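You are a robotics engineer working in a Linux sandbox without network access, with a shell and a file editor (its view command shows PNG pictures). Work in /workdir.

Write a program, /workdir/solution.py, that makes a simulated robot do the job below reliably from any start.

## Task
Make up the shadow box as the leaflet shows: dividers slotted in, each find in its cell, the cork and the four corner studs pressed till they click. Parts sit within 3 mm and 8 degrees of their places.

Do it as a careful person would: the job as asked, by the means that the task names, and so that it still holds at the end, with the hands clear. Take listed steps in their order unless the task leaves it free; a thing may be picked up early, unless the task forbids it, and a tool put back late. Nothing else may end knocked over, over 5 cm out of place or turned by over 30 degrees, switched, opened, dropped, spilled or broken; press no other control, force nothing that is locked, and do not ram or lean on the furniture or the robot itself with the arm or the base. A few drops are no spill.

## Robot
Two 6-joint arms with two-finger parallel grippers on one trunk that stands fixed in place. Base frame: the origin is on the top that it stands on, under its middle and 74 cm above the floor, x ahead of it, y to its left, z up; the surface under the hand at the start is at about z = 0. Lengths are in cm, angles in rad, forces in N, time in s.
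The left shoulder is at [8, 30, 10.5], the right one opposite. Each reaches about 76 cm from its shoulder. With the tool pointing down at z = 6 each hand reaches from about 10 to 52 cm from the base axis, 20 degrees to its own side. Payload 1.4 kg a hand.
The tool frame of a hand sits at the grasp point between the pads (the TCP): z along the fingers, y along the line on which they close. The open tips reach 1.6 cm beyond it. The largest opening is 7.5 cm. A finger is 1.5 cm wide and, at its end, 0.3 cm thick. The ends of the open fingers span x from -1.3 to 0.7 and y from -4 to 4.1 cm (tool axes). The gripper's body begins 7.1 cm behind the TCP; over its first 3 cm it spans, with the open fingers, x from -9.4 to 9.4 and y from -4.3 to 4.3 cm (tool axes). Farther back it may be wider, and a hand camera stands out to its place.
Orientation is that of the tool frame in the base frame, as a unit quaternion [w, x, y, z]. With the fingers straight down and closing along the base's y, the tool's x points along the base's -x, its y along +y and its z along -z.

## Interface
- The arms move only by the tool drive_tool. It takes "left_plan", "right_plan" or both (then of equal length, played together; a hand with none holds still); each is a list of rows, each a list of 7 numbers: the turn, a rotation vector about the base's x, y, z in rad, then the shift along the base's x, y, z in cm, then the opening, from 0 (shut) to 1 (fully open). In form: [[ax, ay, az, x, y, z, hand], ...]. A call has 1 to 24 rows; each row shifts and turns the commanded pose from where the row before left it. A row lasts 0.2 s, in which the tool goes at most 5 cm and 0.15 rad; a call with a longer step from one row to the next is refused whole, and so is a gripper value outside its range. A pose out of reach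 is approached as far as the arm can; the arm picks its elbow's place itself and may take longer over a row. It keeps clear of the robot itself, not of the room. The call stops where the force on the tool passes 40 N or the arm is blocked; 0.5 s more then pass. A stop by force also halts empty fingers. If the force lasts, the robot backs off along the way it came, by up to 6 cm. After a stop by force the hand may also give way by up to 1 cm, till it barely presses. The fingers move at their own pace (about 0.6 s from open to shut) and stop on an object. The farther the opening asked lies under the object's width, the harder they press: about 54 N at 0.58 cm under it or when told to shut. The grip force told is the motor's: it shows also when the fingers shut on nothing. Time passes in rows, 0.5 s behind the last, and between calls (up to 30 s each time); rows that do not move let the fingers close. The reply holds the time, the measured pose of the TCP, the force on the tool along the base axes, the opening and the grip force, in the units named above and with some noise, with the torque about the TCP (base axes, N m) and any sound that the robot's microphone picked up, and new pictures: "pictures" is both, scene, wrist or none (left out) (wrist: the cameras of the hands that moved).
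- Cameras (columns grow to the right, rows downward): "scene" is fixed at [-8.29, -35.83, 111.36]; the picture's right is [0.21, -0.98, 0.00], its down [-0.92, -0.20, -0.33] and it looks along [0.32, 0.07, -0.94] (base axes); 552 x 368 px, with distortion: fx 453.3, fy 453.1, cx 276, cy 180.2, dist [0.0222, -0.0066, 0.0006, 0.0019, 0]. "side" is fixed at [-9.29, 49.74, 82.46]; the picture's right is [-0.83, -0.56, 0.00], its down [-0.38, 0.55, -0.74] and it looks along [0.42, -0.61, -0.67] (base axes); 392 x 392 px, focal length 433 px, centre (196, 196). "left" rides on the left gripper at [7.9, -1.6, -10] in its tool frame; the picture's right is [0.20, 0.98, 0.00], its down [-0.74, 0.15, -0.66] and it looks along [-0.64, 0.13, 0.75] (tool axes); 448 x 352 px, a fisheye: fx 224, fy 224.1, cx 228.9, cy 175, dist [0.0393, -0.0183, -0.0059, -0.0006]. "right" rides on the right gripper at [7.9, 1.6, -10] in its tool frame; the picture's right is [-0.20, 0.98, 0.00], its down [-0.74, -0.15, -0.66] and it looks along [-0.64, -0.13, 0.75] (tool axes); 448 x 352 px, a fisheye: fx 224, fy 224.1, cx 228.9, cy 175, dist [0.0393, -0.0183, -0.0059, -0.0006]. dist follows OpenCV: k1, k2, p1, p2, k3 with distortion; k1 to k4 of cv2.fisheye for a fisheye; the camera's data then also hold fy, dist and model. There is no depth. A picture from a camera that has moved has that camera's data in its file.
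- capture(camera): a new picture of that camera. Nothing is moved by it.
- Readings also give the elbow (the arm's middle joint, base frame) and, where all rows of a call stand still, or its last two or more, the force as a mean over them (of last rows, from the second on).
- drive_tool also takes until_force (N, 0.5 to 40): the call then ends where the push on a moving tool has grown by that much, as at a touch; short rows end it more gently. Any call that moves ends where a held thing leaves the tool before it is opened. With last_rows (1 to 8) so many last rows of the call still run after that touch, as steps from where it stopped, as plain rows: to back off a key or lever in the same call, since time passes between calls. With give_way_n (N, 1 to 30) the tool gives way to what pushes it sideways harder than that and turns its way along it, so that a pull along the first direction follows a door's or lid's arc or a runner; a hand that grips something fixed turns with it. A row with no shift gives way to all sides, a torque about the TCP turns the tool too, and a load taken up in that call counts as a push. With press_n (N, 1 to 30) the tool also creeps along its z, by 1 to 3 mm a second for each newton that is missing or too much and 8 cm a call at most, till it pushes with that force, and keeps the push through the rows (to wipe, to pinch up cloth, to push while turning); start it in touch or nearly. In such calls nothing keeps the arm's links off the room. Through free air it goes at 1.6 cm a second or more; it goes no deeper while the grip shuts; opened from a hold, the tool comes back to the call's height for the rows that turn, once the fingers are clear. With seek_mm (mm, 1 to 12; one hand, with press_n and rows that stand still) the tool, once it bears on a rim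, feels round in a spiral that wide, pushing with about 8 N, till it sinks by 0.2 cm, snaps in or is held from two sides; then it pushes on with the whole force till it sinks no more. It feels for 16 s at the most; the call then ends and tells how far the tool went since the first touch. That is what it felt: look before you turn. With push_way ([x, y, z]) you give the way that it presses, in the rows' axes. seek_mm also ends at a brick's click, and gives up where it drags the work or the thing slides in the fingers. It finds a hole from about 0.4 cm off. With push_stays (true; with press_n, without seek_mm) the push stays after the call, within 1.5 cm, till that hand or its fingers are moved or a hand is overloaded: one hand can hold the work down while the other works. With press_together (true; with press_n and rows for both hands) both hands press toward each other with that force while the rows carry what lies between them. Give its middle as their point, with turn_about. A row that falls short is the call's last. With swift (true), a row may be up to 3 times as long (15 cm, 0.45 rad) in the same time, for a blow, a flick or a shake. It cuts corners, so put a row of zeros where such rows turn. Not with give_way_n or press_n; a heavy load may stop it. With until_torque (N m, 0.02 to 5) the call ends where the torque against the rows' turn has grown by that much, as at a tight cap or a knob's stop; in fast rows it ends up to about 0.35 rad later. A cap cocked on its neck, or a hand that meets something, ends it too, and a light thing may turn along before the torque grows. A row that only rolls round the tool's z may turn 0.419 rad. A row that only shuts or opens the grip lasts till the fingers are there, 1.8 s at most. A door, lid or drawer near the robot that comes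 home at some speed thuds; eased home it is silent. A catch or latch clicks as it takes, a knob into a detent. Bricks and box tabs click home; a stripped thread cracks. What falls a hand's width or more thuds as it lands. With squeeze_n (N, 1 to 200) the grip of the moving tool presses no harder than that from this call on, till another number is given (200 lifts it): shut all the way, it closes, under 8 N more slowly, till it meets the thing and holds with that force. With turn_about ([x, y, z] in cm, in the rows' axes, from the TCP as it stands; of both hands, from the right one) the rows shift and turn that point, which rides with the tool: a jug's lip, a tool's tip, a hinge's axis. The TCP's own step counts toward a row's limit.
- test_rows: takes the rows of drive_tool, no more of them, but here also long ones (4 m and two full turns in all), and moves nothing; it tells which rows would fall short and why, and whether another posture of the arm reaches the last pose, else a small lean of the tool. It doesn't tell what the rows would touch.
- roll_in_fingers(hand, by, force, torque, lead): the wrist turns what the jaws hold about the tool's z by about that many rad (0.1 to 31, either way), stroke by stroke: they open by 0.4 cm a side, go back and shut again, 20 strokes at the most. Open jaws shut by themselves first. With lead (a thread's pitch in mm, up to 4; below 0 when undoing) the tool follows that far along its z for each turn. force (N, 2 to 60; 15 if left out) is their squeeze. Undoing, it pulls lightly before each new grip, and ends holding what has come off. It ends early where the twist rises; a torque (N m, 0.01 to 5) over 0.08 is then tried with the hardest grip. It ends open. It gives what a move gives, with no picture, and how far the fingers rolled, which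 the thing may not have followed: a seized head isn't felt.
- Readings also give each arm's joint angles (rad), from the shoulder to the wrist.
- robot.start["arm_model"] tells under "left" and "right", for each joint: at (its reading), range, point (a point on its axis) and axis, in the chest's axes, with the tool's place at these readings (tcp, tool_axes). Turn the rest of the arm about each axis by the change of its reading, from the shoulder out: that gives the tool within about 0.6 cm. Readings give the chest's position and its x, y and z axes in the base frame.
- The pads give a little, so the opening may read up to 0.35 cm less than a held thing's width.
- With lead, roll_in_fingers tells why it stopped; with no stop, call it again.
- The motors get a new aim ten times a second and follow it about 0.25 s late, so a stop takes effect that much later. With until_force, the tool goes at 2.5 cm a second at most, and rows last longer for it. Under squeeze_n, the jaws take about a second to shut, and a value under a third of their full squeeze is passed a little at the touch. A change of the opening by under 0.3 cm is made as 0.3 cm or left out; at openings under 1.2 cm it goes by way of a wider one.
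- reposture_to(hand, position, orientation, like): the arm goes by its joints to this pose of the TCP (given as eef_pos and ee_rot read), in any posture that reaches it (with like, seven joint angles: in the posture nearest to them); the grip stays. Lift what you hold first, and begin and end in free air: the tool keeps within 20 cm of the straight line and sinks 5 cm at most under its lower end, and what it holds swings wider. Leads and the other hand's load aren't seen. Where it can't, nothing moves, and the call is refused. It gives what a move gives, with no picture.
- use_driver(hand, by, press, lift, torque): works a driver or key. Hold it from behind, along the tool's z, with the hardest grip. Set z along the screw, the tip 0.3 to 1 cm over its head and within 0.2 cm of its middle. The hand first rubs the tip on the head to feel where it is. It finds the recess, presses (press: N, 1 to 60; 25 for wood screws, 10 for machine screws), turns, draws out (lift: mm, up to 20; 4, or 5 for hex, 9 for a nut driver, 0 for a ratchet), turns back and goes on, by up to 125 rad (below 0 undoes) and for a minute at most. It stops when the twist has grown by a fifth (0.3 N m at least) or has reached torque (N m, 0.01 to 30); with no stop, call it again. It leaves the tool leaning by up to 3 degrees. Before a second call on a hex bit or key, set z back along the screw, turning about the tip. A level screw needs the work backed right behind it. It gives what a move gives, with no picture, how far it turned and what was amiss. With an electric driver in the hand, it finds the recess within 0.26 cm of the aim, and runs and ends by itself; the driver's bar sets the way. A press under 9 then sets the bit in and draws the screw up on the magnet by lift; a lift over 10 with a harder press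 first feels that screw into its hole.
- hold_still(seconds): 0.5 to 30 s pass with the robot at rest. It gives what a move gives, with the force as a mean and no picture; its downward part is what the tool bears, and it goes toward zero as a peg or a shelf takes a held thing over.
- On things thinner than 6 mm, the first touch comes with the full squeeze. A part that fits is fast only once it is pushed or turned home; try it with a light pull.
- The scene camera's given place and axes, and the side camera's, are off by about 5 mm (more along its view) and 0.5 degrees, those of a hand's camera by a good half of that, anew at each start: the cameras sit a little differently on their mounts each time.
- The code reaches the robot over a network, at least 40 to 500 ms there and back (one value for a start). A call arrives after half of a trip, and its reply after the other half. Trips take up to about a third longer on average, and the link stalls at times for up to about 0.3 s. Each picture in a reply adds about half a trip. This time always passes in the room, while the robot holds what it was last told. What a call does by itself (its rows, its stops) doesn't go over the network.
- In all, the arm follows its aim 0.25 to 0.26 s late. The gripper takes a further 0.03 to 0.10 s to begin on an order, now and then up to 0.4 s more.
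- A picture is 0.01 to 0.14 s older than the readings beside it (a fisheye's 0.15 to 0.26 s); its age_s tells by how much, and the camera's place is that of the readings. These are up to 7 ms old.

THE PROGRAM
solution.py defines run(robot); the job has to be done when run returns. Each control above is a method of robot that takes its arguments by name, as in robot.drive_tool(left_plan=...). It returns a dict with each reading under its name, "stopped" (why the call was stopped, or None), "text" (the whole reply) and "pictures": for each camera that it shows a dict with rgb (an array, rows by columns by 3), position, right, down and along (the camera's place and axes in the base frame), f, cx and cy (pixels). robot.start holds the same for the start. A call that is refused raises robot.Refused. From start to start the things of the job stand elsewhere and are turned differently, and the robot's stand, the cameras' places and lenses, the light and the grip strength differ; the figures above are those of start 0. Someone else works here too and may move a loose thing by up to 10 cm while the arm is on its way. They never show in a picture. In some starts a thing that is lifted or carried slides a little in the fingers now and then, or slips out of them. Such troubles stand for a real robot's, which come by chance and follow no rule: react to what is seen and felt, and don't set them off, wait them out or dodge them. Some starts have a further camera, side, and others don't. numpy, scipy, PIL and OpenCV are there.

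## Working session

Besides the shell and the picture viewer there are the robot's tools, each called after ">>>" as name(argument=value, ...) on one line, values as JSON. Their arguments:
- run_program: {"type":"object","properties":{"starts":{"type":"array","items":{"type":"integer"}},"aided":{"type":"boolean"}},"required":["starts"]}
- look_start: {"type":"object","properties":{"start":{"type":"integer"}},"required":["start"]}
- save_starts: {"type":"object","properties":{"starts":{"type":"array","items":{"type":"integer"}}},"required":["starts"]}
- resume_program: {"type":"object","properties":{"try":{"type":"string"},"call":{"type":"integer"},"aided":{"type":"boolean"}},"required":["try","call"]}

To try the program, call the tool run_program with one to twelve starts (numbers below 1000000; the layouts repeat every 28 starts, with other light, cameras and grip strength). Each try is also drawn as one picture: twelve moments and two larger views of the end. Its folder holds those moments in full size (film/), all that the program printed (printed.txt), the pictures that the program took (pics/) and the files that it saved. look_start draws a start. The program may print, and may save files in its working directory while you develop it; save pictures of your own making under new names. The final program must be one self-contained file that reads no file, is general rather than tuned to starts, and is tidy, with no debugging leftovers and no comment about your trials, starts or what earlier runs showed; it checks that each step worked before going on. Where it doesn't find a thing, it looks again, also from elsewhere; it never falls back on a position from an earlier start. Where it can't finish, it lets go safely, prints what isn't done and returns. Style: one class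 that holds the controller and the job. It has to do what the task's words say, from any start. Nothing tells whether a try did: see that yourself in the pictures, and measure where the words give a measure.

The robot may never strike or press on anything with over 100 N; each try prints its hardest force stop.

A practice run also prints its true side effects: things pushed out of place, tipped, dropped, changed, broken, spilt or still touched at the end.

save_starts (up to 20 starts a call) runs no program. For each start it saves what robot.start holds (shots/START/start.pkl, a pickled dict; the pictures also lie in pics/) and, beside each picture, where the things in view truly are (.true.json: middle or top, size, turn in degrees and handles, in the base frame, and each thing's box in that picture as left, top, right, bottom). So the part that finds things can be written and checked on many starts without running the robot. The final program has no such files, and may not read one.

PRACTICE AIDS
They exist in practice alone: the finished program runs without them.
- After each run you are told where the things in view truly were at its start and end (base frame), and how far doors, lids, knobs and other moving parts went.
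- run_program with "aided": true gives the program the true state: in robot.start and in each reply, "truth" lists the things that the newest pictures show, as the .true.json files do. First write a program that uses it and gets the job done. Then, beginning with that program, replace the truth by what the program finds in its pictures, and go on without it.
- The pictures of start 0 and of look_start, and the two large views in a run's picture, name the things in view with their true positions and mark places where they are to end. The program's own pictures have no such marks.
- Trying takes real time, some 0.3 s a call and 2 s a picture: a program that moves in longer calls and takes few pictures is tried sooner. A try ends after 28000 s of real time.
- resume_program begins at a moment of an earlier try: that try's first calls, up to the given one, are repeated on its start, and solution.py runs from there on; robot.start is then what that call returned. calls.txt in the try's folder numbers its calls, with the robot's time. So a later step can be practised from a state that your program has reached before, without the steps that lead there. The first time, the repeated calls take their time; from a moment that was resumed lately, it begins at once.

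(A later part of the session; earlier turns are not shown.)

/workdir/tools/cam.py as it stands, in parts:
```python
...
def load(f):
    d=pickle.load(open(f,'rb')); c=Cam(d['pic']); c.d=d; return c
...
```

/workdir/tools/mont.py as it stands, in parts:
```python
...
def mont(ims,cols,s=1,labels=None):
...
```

View /workdir/v/a.png

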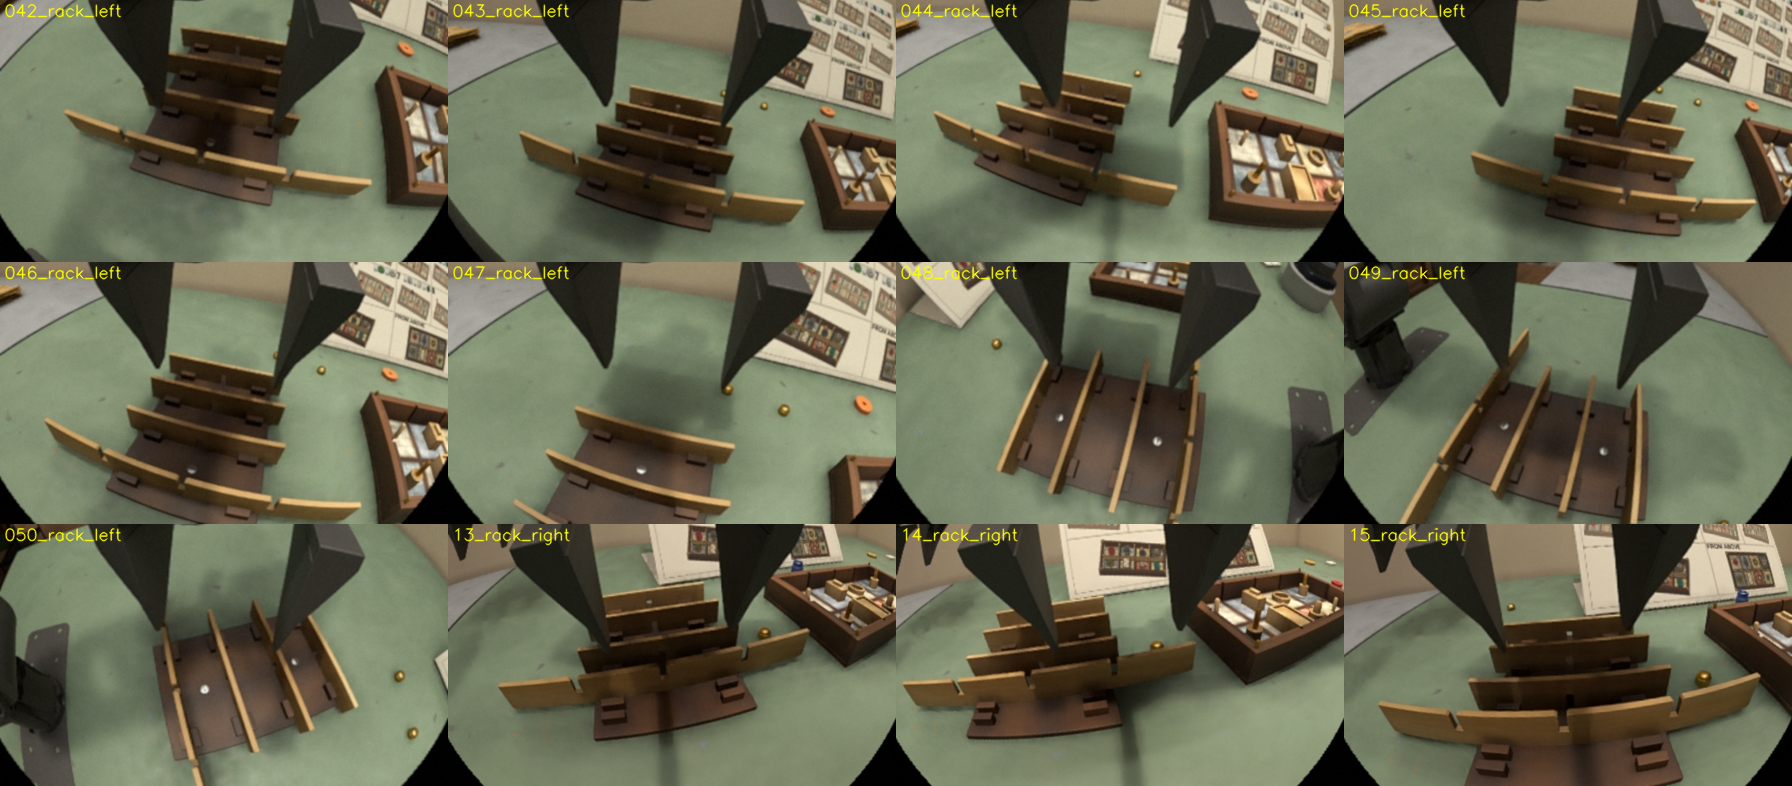

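>>> run_program(starts=[6,7,34,35])

```text
start 6: the program ran to its end; ended at 55 s after 50 calls; force stops 0; side effects: none; picture: runs/010_start6/film.png
truly, at the start (base frame, cm): shadow box middle [26.7, 13.8, 2.1], turned -87.0 degrees; red spool middle [41.5, -5.6, 1.4], turned 55.0 degrees; teal spool middle [38.5, 5.6, 1.4], turned 151.0 degrees; tiny bottle middle [25.4, -19.7, 1.6], turned 15.0 degrees; large cog middle [33.6, -17.0, 0.4], turned 167.0 degrees; small cog middle [27.3, -25.1, 0.4], turned -169.0 degrees; large disc bead middle [6.9, 5.6, 0.4], turned 78.0 degrees; small disc bead middle [12.3, -20.3, 0.4], turned 12.0 degrees; domino middle [23.8, -9.9, 0.5], turned 157.0 degrees; resin mask middle [35.0, -8.9, 0.5], turned -34.0 degrees; thimble middle [15.8, 6.6, 1.1], turned -57.0 degrees; long divider middle [21.5, 43.3, 1.8], turned -90.0 degrees; short divider middle [26.0, 43.3, 1.8], turned -90.0 degrees; short divider middle [30.5, 43.3, 1.8], turned -90.0 degrees; short divider middle [35.0, 43.3, 1.8], turned -90.0 degrees; cork middle [41.7, 21.8, 0.7], turned 79.0 degrees
truly, at the end (base frame, cm): shadow box middle [26.7, 13.8, 2.1], turned -87.0 degrees; red spool middle [41.5, -5.6, 1.4], turned 55.0 degrees; teal spool middle [38.5, 5.6, 1.4], turned 151.0 degrees; tiny bottle middle [25.4, -19.7, 1.6], turned 15.0 degrees; large cog middle [33.6, -17.0, 0.4], turned 167.0 degrees; small cog middle [27.3, -25.1, 0.4], turned -169.0 degrees; large disc bead middle [6.9, 5.6, 0.4], turned 78.0 degrees; small disc bead middle [12.3, -20.3, 0.4], turned 12.0 degrees; domino middle [23.8, -9.9, 0.5], turned 157.0 degrees; resin mask middle [35.0, -8.9, 0.5], turned -34.0 degrees; thimble middle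 [15.8, 6.6, 1.1], turned -57.0 degrees; long divider middle [21.5, 43.3, 1.8], turned -90.0 degrees; short divider middle [26.0, 43.3, 1.8], turned -90.0 degrees; short divider middle [30.5, 43.3, 1.8], turned -90.0 degrees; short divider middle [35.0, 43.3, 1.8], turned -90.0 degrees; cork middle [41.7, 21.8, 0.7], turned 79.0 degrees
. -1.] mm [-0.3 -0.2  0.6] dq [-3. -4. -3.  4. -2. -1.] [1.5, 0.0, 0.5]
z 29.2 [ 0.  0. -2.] mm [-0.2 -0.4  0.3] dq [-3. -5. -6.  6. -2. -1.] [0.3, 0.2, 1.2]
z 30.2 [ 0.  0. -3.] mm [ 0.2 -0.8 -0.6] dq [-3. -3. -6.  5. -2. -1.] [0.0, 0.6, 0.7]
z 31.2 [ 0.  0. -4.] mm [-0.3 -0.5 -2.4] dq [-3. -4. -2.  4. -2. -2.] [0.0, 0.0, 0.6]
z 32.3 [ 0.  0. -5.] mm [ 0.1 -0.5 -2.6] dq [-3. -4. -6.  6. -2. -1.] [1.0, -0.5, 0.3]
z 33.3 [ 0.  0. -6.] mm [ 0.7 -0.8 -3.5] dq [-3. -2. -8.  5. -2. -2.] [1.5, -0.7, 0.3]
z 34.3 [ 0.  0. -7.] mm [ 0.4 -0.6 -4.9] dq [-3. -3. -5.  4. -2. -1.] [-0.2, 0.5, 0.7]
z 35.3 [ 0.  0. -8.] mm [-0.5 -0.7 -6.5] dq [-3. -3. -2.  4. -2. -2.] [0.0, 0.0, 0.8]
z 36.3 [ 0.  0. -9.] mm [ 0.  -0.4 -7.1] dq [-3. -4. -4.  5. -2. -1.] [0.3, 0.1, 0.3]
z 37.3 [  0.   0. -10.] mm [ 0.2 -0.6 -8.3] dq [-3. -5. -4.  4. -2. -1.] [0.1, 0.5, 1.0]
y 38.3 [  0.    0.5 -10. ] mm [ 0.3 -0.2 -8.3] dq [-2. -5. -4.  4. -2. -3.] [0.0, 0.8, -0.6]
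y 39.3 [  0.   1. -10.] mm [ 0.1  0.1 -9.3] dq [-4.  1. -4.  4. -2. -5.] [0.0, -0.5, -0.3]
y 40.3 [  0.    1.5 -10. ] mm [ 0.1  0.2 -9.3] dq [-6.  1. -2.  4. -2. -6.] [0.3, -0.5, 0.5]
y 41.3 [  0.   2. -10.] mm [ 0.1  0.2 -9.4] dq [-7.  1. -2.  4. -2. -8.] [-0.1, -1.2, 0.3]
y 42.3 [  0.    2.5 -10. ] mm [ 0.1  1.4 -9.4] dq [-4.  1. -4.  4. -2. -6.] [-0.4, 0.1, 0.4]
y 43.3 [  0.   3. -10.] mm [ 0.   1.4 -9.4] dq [-6.  1. -2.  4. -2. -7.] [0.6, 0.5, 0.6]
y 44.3 [  0.    3.5 -10. ] mm [ 0.   1.4 -9.5] dq [-7.  1. -2.  4. -2. -9.] [0.7, -0.3, 0.4]
y 45.3 [  0.   4. -10.] mm [-0.3  2.6 -9.3] dq [-5.  1. -2.  4. -2. -8.] [0.5, 0.1, 0.8]
y 46.3 [  0.    3.5 -10. ] mm [-0.3  2.3 -9.2] dq [-5.  1. -2.  4. -2. -6.] [0.1, 0.1, 0.2]
y 47.3 [  0.   3. -10.] mm [-0.3  2.3 -9.3] dq [-4.  1. -2.  4. -2. -4.] [-0.4, -0.2, 0.5]
y 48.3 [  0.    2.5 -10. ] mm [-0.6  2.1 -9.4] dq [-2. -1. -1.  4. -2. -3.] [1.2, 0.0, 0.7]
y 49.3 [  0.   2. -10.] mm [-0.4  1.9 -9.3] dq [-0.  1. -2.  4. -2. -1.] [0.2, 0.9, -0.2]
y 50.3 [  0.    1.5 -10. ] mm [-0.4  1.9 -9.3] dq [ 1.  1. -1.  4. -2.  1.] [-0.3, -0.3, 0.0]
y 51.3 [  0.   1. -10.] mm [-0.4  1.9 -9.3] dq [ 3.  1. -1.  4. -2.  2.] [0.8, 0.7, 0.1]
y 52.3 [  0.    0.5 -10. ] mm [ 0.1  1.5 -9.8] dq [ 3.  0. -2.  2. -2.  4.] [-0.4, 0.0, -0.4]
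y 53.3 [  0.   0. -10.] mm [ 0.1  1.2 -9.7] dq [ 2.  0. -2.  2. -2.  5.] [-0.4, 1.0, -0.5]
y 54.3 [  0.   -0.5 -10. ] mm [ 0.   1.  -9.7] dq [ 4. -2. -1.  2. -2.  6.] [0.4, 0.5, 1.4]
y 55.3 [  0.  -1. -10.] mm [ 0.1  1.  -9.7] dq [ 5.  0. -2.  2. -2.  8.] [0.0, -0.7, -0.4]

start 7: the program ran to its end; ended at 57 s after 50 calls; force stops 0; side effects: none; picture: runs/010_start7/film.png
truly, at the start (base frame, cm): shadow box middle [28.0, -20.0, 2.1], turned -90.0 degrees; red spool middle [6.7, -45.7, 1.4], turned -161.0 degrees; teal spool middle [38.9, -43.8, 1.4], turned -140.0 degrees; tiny bottle middle [44.1, -20.3, 1.6], turned 162.0 degrees; large cog middle [17.5, -62.3, 0.4], turned 90.0 degrees; small cog middle [34.8, -37.5, 0.4], turned -108.0 degrees; large disc bead middle [35.0, -65.8, 0.4], turned -121.0 degrees; small disc bead middle [22.7, -44.8, 0.4], turned -12.0 degrees; domino middle [17.0, -21.3, 0.5], turned -159.0 degrees; resin mask middle [33.6, -55.2, 0.5], turned 0.0 degrees; thimble middle [20.1, -37.2, 1.1], turned 103.0 degrees; long divider middle [21.5, 8.3, 1.8], turned -90.0 degrees; short divider middle [26.0, 8.3, 1.8], turned -90.0 degrees; short divider middle [30.5, 8.3, 1.8], turned -90.0 degrees; short divider middle [35.0, 8.3, 1.8], turned -90.0 degrees; cork middle [42.1, -65.7, 0.7], turned 109.0 degrees
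truly, at the end (base frame, cm): shadow box middle [28.0, -20.0, 2.1], turned -90.0 degrees; red spool middle [6.7, -45.7, 1.4], turned -161.0 degrees; teal spool middle [38.9, -43.8, 1.4], turned -140.0 degrees; tiny bottle middle [44.1, -20.3, 1.6], turned 162.0 degrees; large cog middle [17.5, -62.3, 0.4], turned 90.0 degrees; small cog middle [34.8, -37.5, 0.4], turned -108.0 degrees; large disc bead middle [35.0, -65.8, 0.4], turned -121.0 degrees; small disc bead middle [22.7, -44.8, 0.4], turned -12.0 degrees; domino middle [17.0, -21.3, 0.5], turned -159.0 degrees; resin mask middle [33.6, -55.2, 0.5], turned 0.0 degrees; thimble middle [20.1, -37.2, 1.1], turned 103.0 degrees; long divider middle [21.5, 8.3, 1.8], turned -90.0 degrees; short divider middle [26.0, 8.3, 1.8], turned -90.0 degrees; short divider middle [30.5, 8.3, 1.8], turned -90.0 degrees; short divider middle [35.0, 8.3, 1.8], turned -90.0 degrees; cork middle [42.1, -65.7, 0.7], turned 109.0 degrees
[-0.2 -0.2  1. ] dq [-1. -2. -6.  8. -4.  1.] [-0.4, -0.3, 0.0]
z 29.9 [ 0.  0. -2.] mm [-0.4 -0.5 -0.5] dq [-1. -1. -4.  6. -4.  1.] [-1.1, 0.6, 0.4]
z 31.0 [ 0.  0. -3.] mm [-0.3 -1.1 -1.9] dq [ 1. -1. -3.  3. -4.  1.] [0.6, 1.2, 1.5]
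z 32.1 [ 0.  0. -4.] mm [ 0.2  0.2 -2. ] dq [-2. -2. -6.  6. -4.  1.] [-1.2, -0.8, 0.5]
z 33.1 [ 0.  0. -5.] mm [-0.2 -0.3 -3.7] dq [-1. -4. -3.  3. -4.  1.] [2.4, 0.6, 0.9]
z 34.1 [ 0.  0. -6.] mm [-0.3 -0.5 -4.1] dq [-1. -2. -4.  7. -4.  1.] [-0.3, 0.0, 1.0]
z 35.1 [ 0.  0. -7.] mm [-0.2 -0.3 -5.1] dq [-1. -3. -4.  6. -4.  1.] [-1.2, 0.2, -0.2]
z 36.3 [ 0.  0. -8.] mm [-0.2 -1.  -6.1] dq [ 1. -3. -4.  4. -4.  1.] [2.1, -0.9, 0.9]
z 37.3 [ 0.  0. -9.] mm [-0.3 -0.5 -6.4] dq [-1. -4. -7. 10. -4.  1.] [0.3, 0.0, 1.1]
z 38.2 [  0.   0. -10.] mm [-0.5 -0.5 -7.3] dq [-1. -5. -8. 11. -4.  1.] [-0.1, -0.1, 0.6]
y 39.2 [  0.    0.5 -10. ] mm [-0.6 -0.1 -7.3] dq [-1. -5. -8. 11. -4.  3.] [0.2, -0.4, 0.0]
y 40.3 [  0.   1. -10.] mm [-0.4  0.4 -7. ] dq [-1. -4. -8. 11. -4.  3.] [0.4, -0.9, 0.9]
y 41.3 [  0.    1.5 -10. ] mm [-0.4  0.2 -7.1] dq [ 3. -4. -6. 11. -4.  4.] [0.0, -0.7, 1.3]
y 42.3 [  0.   2. -10.] mm [-0.6  1.1 -7.5] dq [ 0. -4. -6. 11. -4.  2.] [-0.1, -0.9, 0.6]
y 43.3 [  0.    2.5 -10. ] mm [-0.7  1.1 -7.5] dq [ 2. -4. -6. 11. -4.  4.] [1.2, -0.4, 0.4]
y 44.3 [  0.   3. -10.] mm [-0.7  2.  -7.8] dq [ 2. -2. -6.  9. -4.  4.] [0.0, -0.2, 1.1]
y 45.3 [  0.    3.5 -10. ] mm [-0.2  2.8 -8. ] dq [ 0. -2. -6.  7. -4.  2.] [-0.3, -0.7, 0.8]
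y 46.4 [  0.   4. -10.] mm [-0.2  2.8 -8. ] dq [ 2. -2. -6.  7. -4.  4.] [0.1, 0.3, 0.2]
y 47.4 [  0.    3.5 -10. ] mm [-0.3  2.8 -8. ] dq [ 0. -2. -6.  7. -4.  2.] [-0.1, -0.1, -0.8]
y 48.4 [  0.   3. -10.] mm [-0.5  2.3 -8.5] dq [ 1.  1. -6.  7. -4.  0.] [-0.4, 0.5, -0.4]
y 49.4 [  0.    2.5 -10. ] mm [-0.5  2.3 -8.5] dq [-1.  1. -6.  7. -4. -1.] [-0.3, 0.5, 0.3]
y 50.4 [  0.   2. -10.] mm [-0.7  1.3 -8.6] dq [ 0. -1. -6.  9. -4. -1.] [-0.2, 1.2, 0.1]
y 51.4 [  0.    1.5 -10. ] mm [-0.6  1.7 -8.7] dq [-3. -1. -6.  9. -4. -3.] [-0.4, 0.0, 0.3]
y 52.4 [  0.   1. -10.] mm [-0.6  1.7 -8.7] dq [-5. -1. -6.  9. -4. -4.] [0.0, -0.3, 0.7]
y 53.5 [  0.    0.5 -10. ] mm [-0.6  1.2 -8.7] dq [-5.  0. -4.  9. -4. -4.] [0.8, -0.1, -0.4]
y 54.5 [  0.   0. -10.] mm [-0.5  0.6 -8.6] dq [-4.  0. -4.  9. -4. -5.] [0.0, 1.2, 0.7]
y 55.6 [  0.   -0.5 -10. ] mm [-0.6  0.6 -8.7] dq [-6.  0. -4.  9. -4. -6.] [0.7, 0.9, -0.1]
y 56.6 [  0.  -1. -10.] mm [-0.6  0.1 -8.7] dq [-5.  0. -4.  9. -4. -6.] [0.4, 0.3, 0.4]

start 34: the program ran to its end; ended at 28 s after 24 calls; force stops 0; side effects: none; picture: runs/010_start34/film.png
truly, at the start (base frame, cm): shadow box middle [26.7, 13.8, 2.1], turned -87.0 degrees; red spool middle [41.5, -5.6, 1.4], turned 55.0 degrees; teal spool middle [38.5, 5.6, 1.4], turned 151.0 degrees; tiny bottle middle [25.4, -19.7, 1.6], turned 15.0 degrees; large cog middle [33.6, -17.0, 0.4], turned 167.0 degrees; small cog middle [27.3, -25.1, 0.4], turned -169.0 degrees; large disc bead middle [6.9, 5.6, 0.4], turned 78.0 degrees; small disc bead middle [12.3, -20.3, 0.4], turned 12.0 degrees; domino middle [23.8, -9.9, 0.5], turned 157.0 degrees; resin mask middle [35.0, -8.9, 0.5], turned -34.0 degrees; thimble middle [15.8, 6.6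, 1.1], turned -57.0 degrees; long divider middle [21.5, 43.3, 1.8], turned -90.0 degrees; short divider middle [26.0, 43.3, 1.8], turned -90.0 degrees; short divider middle [30.5, 43.3, 1.8], turned -90.0 degrees; short divider middle [35.0, 43.3, 1.8], turned -90.0 degrees; cork middle [41.7, 21.8, 0.7], turned 79.0 degrees
truly, at the end (base frame, cm): shadow box middle [26.7, 13.8, 2.1], turned -87.0 degrees; red spool middle [41.5, -5.6, 1.4], turned 55.0 degrees; teal spool middle [38.5, 5.6, 1.4], turned 151.0 degrees; tiny bottle middle [25.4, -19.7, 1.6], turned 15.0 degrees; large cog middle [33.6, -17.0, 0.4], turned 167.0 degrees; small cog middle [27.3, -25.1, 0.4], turned -169.0 degrees; large disc bead middle [6.9, 5.6, 0.4], turned 78.0 degrees; small disc bead middle [12.3, -20.3, 0.4], turned 12.0 degrees; domino middle [23.8, -9.9, 0.5], turned 157.0 degrees; resin mask middle [35.0, -8.9, 0.5], turned -34.0 degrees; thimble middle [15.8, 6.6, 1.1], turned -57.0 degrees; long divider middle [21.5, 43.3, 1.8], turned -90.0 degrees; short divider middle [26.0, 43.3, 1.8], turned -90.0 degrees; short divider middle [30.5, 43.3, 1.8], turned -90.0 degrees; short divider middle [35.0, 43.3, 1.8], turned -90.0 degrees; cork middle [41.7, 21.8, 0.7], turned 79.0 degrees
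0.03  1.25] [ 0.   -0.46 -0.23] F [1.6, -0.2, 8.0] op 1.5 0.1 
r t 14.6 cmd [ 38. -30.   0.] err [ 0.1  -0.03  1.54] [ 0.   -0.46 -0.23] F [1.7, 0.0, 10.4] op 1.5 0.0 
r t 15.8 cmd [ 38. -30.   1.] err [ 0.09 -0.02  0.59] [ 0.   -0.46 -0.23] F [0.7, -0.1, 3.0] op 1.5 0.1 
r t 17.0 cmd [ 38. -30.   2.] err [-0.19 -0.02 -0.19] [ 0.    0.46 -0.23] F [-0.8, -0.1, 0.0] op 1.5 0.1 
r t 18.2 cmd [ 38. -30.   3.] err [-0.13  0.01 -0.34] [ 0.    0.46 -0.11] F [0.0, 0.2, 0.8] op 1.5 0.1 
time: 20.3
left_eef_pos: [39.58, 29.68, 11.65]
left_ee_rot: [-0.009, 0.0, 1.0, -0.002]
left_force: [0.0, -0.6, -0.3]
left_wrist_torque: [-0.01, 0.02, -0.01]
left_opening: 7.5
left_finger_force: 0.0
left_joint angles: [0.007, 0.44, 0.0, 1.325, 1.396, 1.567, 0.007]
left_elbow: [19.2, 29.9, 34.4]
right_eef_pos: [38.12, -30.0, 1.6]
right_ee_rot: [0.002, 0.001, 1.0, 0.0]
right_force: [0.8, -0.9, -0.4]
right_wrist_torque: [0.04, 0.03, 0.02]
right_opening: 1.5
right_finger_force: 0.2
right_joint angles: [0.0, 0.422, 0.0, 1.749, 0.965, 1.571, 0.002]
right_elbow: [18.79, -30.0, 34.59]
right joints allow a turn about the tool's z of: [2.094, -2.094]
chest position: [0.0, -0.01, 10.5]
chest axes: [[1.0, 0.0, 0.0], [0.0, 1.0, 0.0], [0.0, 0.0, 1.0]]
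stopped in row 7 (right hand): the force on the tool changed by as much as was asked; the commanded pose now lies on the row's line, as far along as the tool got
[38.12, -30.04, 1.6] [0.4, 0.1, 1.6]
[38.12, -30.04, 1.6] [1.0, 0.5, -0.1]
time: 23.9
left_eef_pos: [39.58, 29.67, 11.65]
left_ee_rot: [-0.009, 0.0, 1.0, -0.002]
left_force: [0.4, -0.4, 0.0]
left_mean force: [-0.2, -0.14, 0.04]
left_wrist_torque: [0.05, -0.02, 0.04]
left_opening: 7.5
left_finger_force: 0.1
left_joint angles: [0.007, 0.44, 0.0, 1.325, 1.396, 1.567, 0.007]
left_elbow: [19.2, 29.9, 34.4]
right_eef_pos: [38.15, -29.94, 1.54]
right_ee_rot: [0.006, 0.001, 1.0, 0.0]
right_force: [2.5, -0.9, 9.2]
right_mean force: [2.18, 0.03, 7.18]
right_wrist_torque: [0.06, 0.07, 0.05]
right_opening: 1.5
right_finger_force: 0.0
right_joint angles: [0.002, 0.417, 0.0, 1.759, 0.953, 1.571, 0.002]
right_elbow: [18.71, -29.99, 34.6]
right joints allow a turn about the tool's z of: [2.094, -2.094]
chest position: [0.0, -0.01, 10.5]
chest axes: [[1.0, 0.0, 0.0001], [0.0, 1.0, -0.0001], [-0.0001, 0.0001, 1.0]]
[38.13, -30.04, 1.56] [1.7, -0.4, 7.5]
[38.13, -30.04, 1.56] [1.8, -0.4, 7.8]
[38.11, -29.94, 1.6] [-1.8, -0.6, 0.5]
[37.93, -29.99, 2.14] [-0.8, 0.6, -1.1]
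[37.87, -29.91, 3.09] [-3.2, -0.7, 0.0]

start 35: the program ran to its end; ended at 31 s after 24 calls; force stops 0; side effects: none; picture: runs/010_start35/film.png
truly, at the start (base frame, cm): shadow box middle [28.0, -20.0, 2.1], turned -90.0 degrees; red spool middle [6.7, -45.7, 1.4], turned -161.0 degrees; teal spool middle [38.9, -43.8, 1.4], turned -140.0 degrees; tiny bottle middle [44.1, -20.3, 1.6], turned 162.0 degrees; large cog middle [17.5, -62.3, 0.4], turned 90.0 degrees; small cog middle [34.8, -37.5, 0.4], turned -108.0 degrees; large disc bead middle [35.0, -65.8, 0.4], turned -121.0 degrees; small disc bead middle [22.7, -44.8, 0.4], turned -12.0 degrees; domino middle [17.0, -21.3, 0.5], turned -159.0 degrees; resin mask middle [33.6, -55.2, 0.5], turned 0.0 degrees; thimble middle [20.1, -37.2, 1.1], turned 103.0 degrees; long divider middle [21.5, 8.3, 1.8], turned -90.0 degrees; short divider middle [26.0, 8.3, 1.8], turned -90.0 degrees; short divider middle [30.5, 8.3, 1.8], turned -90.0 degrees; short divider middle [35.0, 8.3, 1.8], turned -90.0 degrees; cork middle [42.1, -65.7, 0.7], turned 109.0 degrees
truly, at the end (base frame, cm): shadow box middle [28.0, -20.0, 2.1], turned -90.0 degrees; red spool middle [6.7, -45.7, 1.4], turned -161.0 degrees; teal spool middle [38.9, -43.8, 1.4], turned -140.0 degrees; tiny bottle middle [44.1, -20.3, 1.6], turned 162.0 degrees; large cog middle [17.5, -62.3, 0.4], turned 90.0 degrees; small cog middle [34.8, -37.5, 0.4], turned -108.0 degrees; large disc bead middle [35.0, -65.8, 0.4], turned -121.0 degrees; small disc bead middle [22.7, -44.8, 0.4], turned -12.0 degrees; domino middle [17.0, -21.3, 0.5], turned -159.0 degrees; resin mask middle [33.6, -55.2, 0.5], turned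 0.0 degrees; thimble middle [20.1, -37.2, 1.1], turned 103.0 degrees; long divider middle [21.5, 8.3, 1.8], turned -90.0 degrees; short divider middle [26.0, 8.3, 1.8], turned -90.0 degrees; short divider middle [30.5, 8.3, 1.8], turned -90.0 degrees; short divider middle [35.0, 8.3, 1.8], turned -90.0 degrees; cork middle [42.1, -65.7, 0.7], turned 109.0 degrees
14] [ 0.   -0.34 -0.34] F [3.5, -0.2, 6.2] op 1.55 0.1 
l t 16.1 cmd [42. 33.  0.] err [ 0.23 -0.16  1.42] [ 0.11 -0.92 -0.34] F [2.6, -0.3, 7.8] op 1.55 0.2 
l t 17.4 cmd [42. 33.  1.] err [ 0.1  -0.15  0.54] [ 0.11 -0.69 -0.34] F [-2.3, -0.7, 0.9] op 1.55 0.0 
l t 18.7 cmd [42. 33.  2.] err [ 0.06 -0.16  0.17] [ 0.   -0.34 -0.34] F [-1.7, -0.5, 0.2] op 1.55 0.1 
l t 20.1 cmd [42. 33.  3.] err [-0.1  -0.17 -0.27] [ 0.    0.46 -0.34] F [-0.7, 0.1, -0.9] op 1.55 0.1 
time: 21.9
left_eef_pos: [42.07, 32.79, 2.24]
left_ee_rot: [0.001, 0.004, 1.0, 0.0]
left_force: [0.6, -0.3, -0.9]
left_wrist_torque: [-0.04, 0.02, 0.0]
left_opening: 1.55
left_finger_force: 0.0
left_joint angles: [-0.068, 0.565, 0.0, 1.508, 1.068, 1.571, -0.075]
left_elbow: [22.11, 31.09, 32.8]
right_eef_pos: [39.64, -29.64, 12.2]
right_ee_rot: [-0.013, 0.0, 1.0, 0.003]
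right_force: [0.5, 0.4, 0.0]
right_wrist_torque: [-0.01, 0.01, -0.01]
right_opening: 7.51
right_finger_force: 0.1
right_joint angles: [0.007, 0.452, 0.0, 1.285, 1.431, 1.566, 0.009]
right_elbow: [19.5, -29.91, 34.28]
left joints allow a turn about the tool's z of: [1.92, -2.094]
chest position: [0.01, -0.01, 10.5]
chest axes: [[1.0, 0.0, 0.0], [0.0, 1.0, 0.0], [0.0, 0.0, 1.0]]
stopped in row 5 (left hand): the force on the tool changed by as much as was asked; the commanded pose now lies on the row's line, as far along as the tool got
[41.99, 32.85, 2.24] [-1.3, -0.5, -0.5]
[42.0, 32.85, 2.24] [0.7, -0.6, -1.4]
time: 25.9
left_eef_pos: [42.21, 32.83, 1.46]
left_ee_rot: [0.005, 0.001, 1.0, 0.001]
left_force: [1.0, -1.1, 6.5]
left_mean force: [0.56, -0.29, 3.68]
left_wrist_torque: [0.04, -0.02, -0.04]
left_opening: 1.55
left_finger_force: 0.1
left_joint angles: [-0.07, 0.571, 0.0, 1.527, 1.031, 1.571, -0.072]
left_elbow: [22.19, 31.1, 32.7]
right_eef_pos: [39.64, -29.64, 12.2]
right_ee_rot: [-0.013, 0.0, 1.0, 0.003]
right_force: [0.2, 0.4, -0.4]
right_mean force: [0.08, 0.18, -0.06]
right_wrist_torque: [-0.01, 0.01, -0.02]
right_opening: 7.51
right_finger_force: 0.0
right_joint angles: [0.007, 0.452, 0.0, 1.285, 1.431, 1.566, 0.009]
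right_elbow: [19.5, -29.91, 34.28]
left joints allow a turn about the tool's z of: [1.92, -2.094]
chest position: [0.01, -0.01, 10.5]
chest axes: [[1.0, 0.0, 0.0001], [0.0, 1.0, 0.0001], [-0.0001, -0.0001, 1.0]]
[42.21, 32.83, 1.46] [1.7, 0.2, 5.9]
[42.21, 32.83, 1.46] [1.1, 0.5, 6.1]
[42.07, 32.87, 1.55] [-3.3, -0.7, -0.1]
[41.98, 32.86, 2.18] [-1.6, -1.3, -1.4]
[41.93, 32.8, 2.96] [-1.3, -0.4, -3.1]
```

```bash
cd /workdir; for s in 6 7; do sed -n 2,22p runs/010_start$s/printed.txt | cut -c1-100; done; sed -n 1,11p runs/010_start34/printed.txt | cut -c1-130;  sed -n 1,11p runs/010_start35/printed.txt | cut -c1-130
```

```text
up 2.3 [ 0.  0. 20.] mm [-2.6 -2.  17.2] dq [ -6.  -2.  14.  -5.  -2. -15.] [0.7, 0.8, -2.2]
dn 3.3 [0. 0. 0.] mm [-0.4 -1.9  1.7] dq [ -6.  -5.  -2.   2.  -2. -11.] [1.9, 0.1, 1.3]
up 4.3 [ 0.  0. 20.] mm [-2.8 -0.8 17.8] dq [-3. -2. 14. -4. -2. -9.] [-2.6, -0.1, -2.3]
dn 5.3 [0. 0. 0.] mm [ 1.1 -0.8  3.1] dq [ -3.  -2. -11.   7.  -2.  -6.] [0.1, 0.0, 1.7]
up 6.3 [ 0.  0. 20.] mm [-0.8 -1.4 18.6] dq [-5.  3.  4. -2. -2. -8.] [-1.5, 0.3, -2.7]
dn 7.3 [0. 0. 0.] mm [ 0.4 -1.1  1.3] dq [-5. -2. -4.  2. -2. -6.] [0.4, 0.6, 1.2]
up 8.3 [ 0.  0. 20.] mm [-1.  -0.5 17.7] dq [-3.  1.  9. -4. -2. -4.] [0.3, 0.2, -1.3]
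dn 9.3 [0. 0. 0.] mm [ 1.3 -0.8  2.3] dq [-3.  0. -9.  5. -2. -4.] [0.4, 0.2, 0.6]
up 10.3 [ 0.  0. 20.] mm [-1.1 -1.3 18.4] dq [-5.  3.  5.  0. -2. -6.] [-1.0, -0.5, -1.4]
dn 11.4 [0. 0. 0.] mm [-0.1 -1.2  1.5] dq [-5. -2. -4.  4. -2. -4.] [-1.6, 0.7, 0.8]
still 12.4 [0. 0. 0.] mm [-0.2 -0.7  1.3] dq [-3. -2. -4.  5. -2. -4.] [0.6, 0.5, 0.4]
still 13.4 [0. 0. 0.] mm [-0.3 -0.7  1.3] dq [-3. -2. -4.  5. -2. -4.] [-0.2, -0.8, 0.0]
still 14.4 [0. 0. 0.] mm [-0.3 -0.7  1.3] dq [-3. -2. -4.  5. -2. -4.] [0.3, -0.5, 0.9]
up 15.4 [ 0.  0. 20.] mm [ 0.  -0.4 17.6] dq [-1.  3.  7. -7. -2. -2.] [-0.9, 0.2, -0.1]
slow 17.6 [0. 0. 0.] mm [-0.3 -0.2  1.2] dq [-1. -2. -2.  4. -2. -4.] [0.4, -0.7, -0.8]
up 18.6 [ 0.  0. 20.] mm [-0.3 -0.7 19.6] dq [-3.  3. -0.  2. -2. -4.] [-0.8, -0.3, -0.9]
slow 20.8 [0. 0. 0.] mm [-0.5 -0.5  1.2] dq [-3. -2. -2.  4. -2. -1.] [1.1, 0.0, 1.0]
up 21.8 [ 0.  0. 20.] mm [-1.8 -0.5 17.8] dq [-3.  0.  9. -2. -2. -2.] [-0.5, -0.4, -1.3]
slow 24.0 [0. 0. 0.] mm [-0.6 -0.5  1.8] dq [-3. -4. -4.  5. -2. -1.] [0.0, -0.6, 0.1]
up 25.0 [ 0.  0. 20.] mm [-0.2  0.2 18.9] dq [-1.  1.  4. -4. -2. -1.] [-0.8, -0.7, -2.2]
slow 27.2 [0. 0. 0.] mm [-0.2 -0.4  2.1] dq [-3. -4. -4.  5. -2. -1.] [0.7, -0.2, 1.2]
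up 2.4 [ 0.  0. 20.] mm [-2.  -0.3 16.4] dq [-2.  3. 12. -5. -4.  2.] [0.0, -0.3, -1.6]
dn 3.5 [0. 0. 0.] mm [-0.5 -0.7  1.2] dq [ 1. -2. -2.  4. -4.  2.] [0.5, -0.8, -0.3]
up 4.5 [ 0.  0. 20.] mm [-1.3 -0.3 17.3] dq [-1.  3.  9. -5. -4.  2.] [-1.1, 0.6, -1.0]
dn 5.5 [0. 0. 0.] mm [ 0.1 -0.2  2.1] dq [-2. -2. -6.  5. -4.  2.] [1.1, -0.3, 1.1]
up 6.5 [ 0.  0. 20.] mm [-0.6 -0.5 17.8] dq [-1.  3.  7. -4. -4.  2.] [-2.2, 0.1, -1.6]
dn 7.6 [0. 0. 0.] mm [-0.2 -1.   2.3] dq [ 1. -2. -6.  7. -4.  2.] [0.8, 0.3, 0.6]
up 8.6 [ 0.  0. 20.] mm [-1.1 -1.2 19.3] dq [ 1.  1.  2.  3. -4.  2.] [1.1, 0.3, 0.1]
dn 9.6 [0. 0. 0.] mm [ 0.8 -1.2  3.9] dq [  1.  -2. -15.  12.  -4.   2.] [1.6, 0.1, 1.5]
up 10.7 [ 0.  0. 20.] mm [-0.3 -0.2 19.5] dq [-2.  3. -2.  3. -4.  2.] [-1.8, 0.0, -1.7]
dn 11.6 [0. 0. 0.] mm [-0.3 -0.3  3.5] dq [ -1.  -2. -11.  14.  -4.   1.] [0.8, 0.0, 0.3]
still 12.7 [0. 0. 0.] mm [-0.3  0.   3. ] dq [-2. -2. -9. 12. -4.  1.] [0.4, -1.5, 1.8]
still 13.7 [0. 0. 0.] mm [-0.3  0.   3. ] dq [-2. -2. -9. 12. -4.  1.] [-0.8, -0.2, 1.3]
still 14.8 [0. 0. 0.] mm [-0.5  0.   2.8] dq [-2. -2. -9. 12. -4.  1.] [0.1, -0.6, 1.0]
up 15.8 [ 0.  0. 20.] mm [-1.1  0.2 19.4] dq [-2.  3. -0.  3. -4.  1.] [-0.9, -0.5, -2.0]
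slow 18.1 [0. 0. 0.] mm [-0.9  0.   1.9] dq [-2. -2. -6.  9. -4.  1.] [1.3, -0.4, 1.7]
up 19.1 [ 0.  0. 20.] mm [-1.3  0.  17.5] dq [-2.  3.  7. -2. -4.  1.] [-1.7, -0.8, -1.0]
slow 21.3 [0. 0. 0.] mm [-1.5 -0.4  0.8] dq [-1. -2. -1.  5. -4.  1.] [1.5, -0.4, 0.8]
up 22.4 [ 0.  0. 20.] mm [-2.  -0.9 16.6] dq [ 1.  3. 12. -5. -4.  1.] [-0.9, 0.7, -0.7]
slow 24.6 [0. 0. 0.] mm [-1.1 -0.3  1.5] dq [-1. -2. -4.  7. -4.  1.] [-0.5, 0.7, 0.3]
up 25.6 [ 0.  0. 20.] mm [-1.4 -0.4 18.4] dq [-1.  3.  5.  0. -4.  1.] [-1.2, 0.7, -1.9]
slow 27.9 [0. 0. 0.] mm [-0.2 -0.7  2.4] dq [ 1. -2. -9.  9. -4.  1.] [0.1, 0.4, 0.2]
r t 1.2 cmd [ 32. -30.  10.] err [ 0.17  0.11 -0.01] [0.25 0.21 0.6 ] F [2.4, 0.5, 1.1] op 7.5 0.0 
r t 2.4 cmd [ 38. -30.   5.] err [-0.16  0.08  0.  ] [ 0.    0.46 -0.46] F [-0.4, -1.1, 1.9] op 1.5 0.0 
r t 3.6 cmd [ 38. -30.   3.] err [0.11 0.04 0.28] [ 0.    0.   -0.23] F [0.2, 0.3, 0.1] op 1.5 0.1 
r t 4.8 cmd [ 38.  -30.    2.4] err [0.12 0.06 0.27] [ 0.    0.   -0.11] F [2.4, 0.4, 1.2] op 1.5 0.2 
r t 6.1 cmd [ 38.  -30.    2.1] err [0.09 0.04 0.24] [ 0.   -0.34 -0.11] F [0.0, 0.5, 0.1] op 1.5 0.1 
r t 7.3 cmd [ 38.  -30.    1.8] err [0.15 0.01 0.24] [ 0.   -0.34 -0.23] F [0.0, -0.6, 0.4] op 1.5 0.1 
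r t 8.5 cmd [ 38.  -30.    1.5] err [0.12 0.04 0.22] [ 0.   -0.34 -0.11] F [0.2, 0.2, 1.2] op 1.5 0.0 
r t 9.7 cmd [ 38.  -30.    1.2] err [0.08 0.   0.39] [ 0.   -0.34 -0.11] F [1.3, 0.3, 2.8] op 1.5 0.1 
r t 10.9 cmd [ 38.  -30.    0.9] err [ 0.08 -0.02  0.68] [ 0.   -0.34 -0.23] F [1.8, 0.0, 3.6] op 1.5 0.1 
r t 12.1 cmd [ 38.  -30.    0.6] err [ 0.09 -0.03  0.96] [ 0.   -0.34 -0.23] F [0.8, 0.1, 5.7] op 1.5 0.1 
r t 13.3 cmd [ 38.  -30.    0.3] err [ 0.09 -0.03  1.25] [ 0.   -0.46 -0.23] F [1.6, -0.2, 8.0] op 1.5 0.1 
l t 1.3 cmd [32. 30. 10.] err [0.   0.16 0.01] [-0.21  0.25  0.24] F [3.2, 0.4, 1.8] op 7.51 0.1 
l t 2.8 cmd [42. 33.  5.] err [-0.15 -0.23  0.26] [ 0.   -0.46 -0.8 ] F [-5.3, 0.4, -0.6] op 1.55 0.1 
l t 4.1 cmd [42. 33.  3.] err [ 0.1  -0.22  0.48] [ 0.   -0.46 -0.57] F [0.3, 0.2, 1.2] op 1.55 0.1 
l t 5.5 cmd [42.  33.   2.4] err [ 0.19 -0.16  0.45] [ 0.   -0.46 -0.57] F [0.4, 0.8, 1.0] op 1.55 0.1 
l t 6.8 cmd [42.  33.   2.1] err [ 0.14 -0.16  0.45] [ 0.   -0.23 -0.34] F [-0.4, -0.3, 0.8] op 1.55 0.0 
l t 8.1 cmd [42.  33.   1.8] err [ 0.17 -0.16  0.46] [ 0.   -0.23 -0.34] F [-0.5, -0.3, 0.6] op 1.55 0.0 
l t 9.4 cmd [42.  33.   1.5] err [ 0.16 -0.14  0.38] [ 0.   -0.34 -0.34] F [2.5, -0.7, 0.2] op 1.55 0.1 
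l t 10.8 cmd [42.  33.   1.2] err [ 0.11 -0.14  0.35] [ 0.   -0.11 -0.34] F [-2.2, -0.4, -0.6] op 1.55 0.1 
l t 12.1 cmd [42.  33.   0.9] err [ 0.18 -0.16  0.62] [ 0.   -0.34 -0.23] F [2.0, -0.1, 3.0] op 1.55 0.0 
l t 13.4 cmd [42.  33.   0.6] err [ 0.21 -0.15  0.89] [ 0.   -0.34 -0.34] F [3.4, -1.0, 5.2] op 1.55 0.1 
l t 14.7 cmd [42.  33.   0.3] err [ 0.24 -0.17  1.14] [ 0.   -0.34 -0.34] F [3.5, -0.2, 6.2] op 1.55 0.1 
```

```bash
cd /workdir; python -c "
import sys,glob; sys.path.insert(0,'tools')
from cam import *; from mont import mont
ims=[];lab=[]
for f in ['o10','o5','o2','o0']:
    c=load(f'runs/008_start11/{f}_right.pkl'); print(f,c.d['right_opening'],c.d['right_eef_pos'])
    im=(255*(c.rgb[...,::-1]/255.)**.6).astype(np.uint8)[110:352,70:400]
    ims.append(cv2.resize(im,None,fx=2.5,fy=2.5,interpolation=cv2.INTER_CUBIC)); lab.append(f)
cv2.imwrite('v/a.png',mont(ims,2,1,lab))
ims=[]
for f in ['g1','g6','g7']:
    c=load(f'runs/008_start11/{f}_right.pkl'); print(f,c.d['left_opening'],c.d['left_eef_pos'],c.d['left_ee_rot'],c.p)
    ims.append((255*(c.rgb[::-1,::-1,::-1]/255.)**.6).astype(np.uint8))
cv2.imwrite('v/b.png',mont(ims,3,1.2))
"
```

```text
o10 7.51 [34.89, -6.84, 27.0]
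o5 3.71 [34.91, -6.88, 27.0]
o2 1.5 [34.9, -6.86, 27.0]
o0 0.0 [34.89, -6.85, 26.88]
g1 2.28 [38.12, 0.09, 20.23] [0.559, 0.38, 0.664, -0.318] [23.22 -8.7  21.19]
g6 2.28 [38.1, -2.92, 18.19] [0.626, 0.733, 0.226, 0.139] [ 22.32 -15.93  21.16]
g7 2.28 [38.1, -2.93, 18.18] [0.626, 0.733, 0.226, 0.139] [ 24.2  -11.21  20.81]
```

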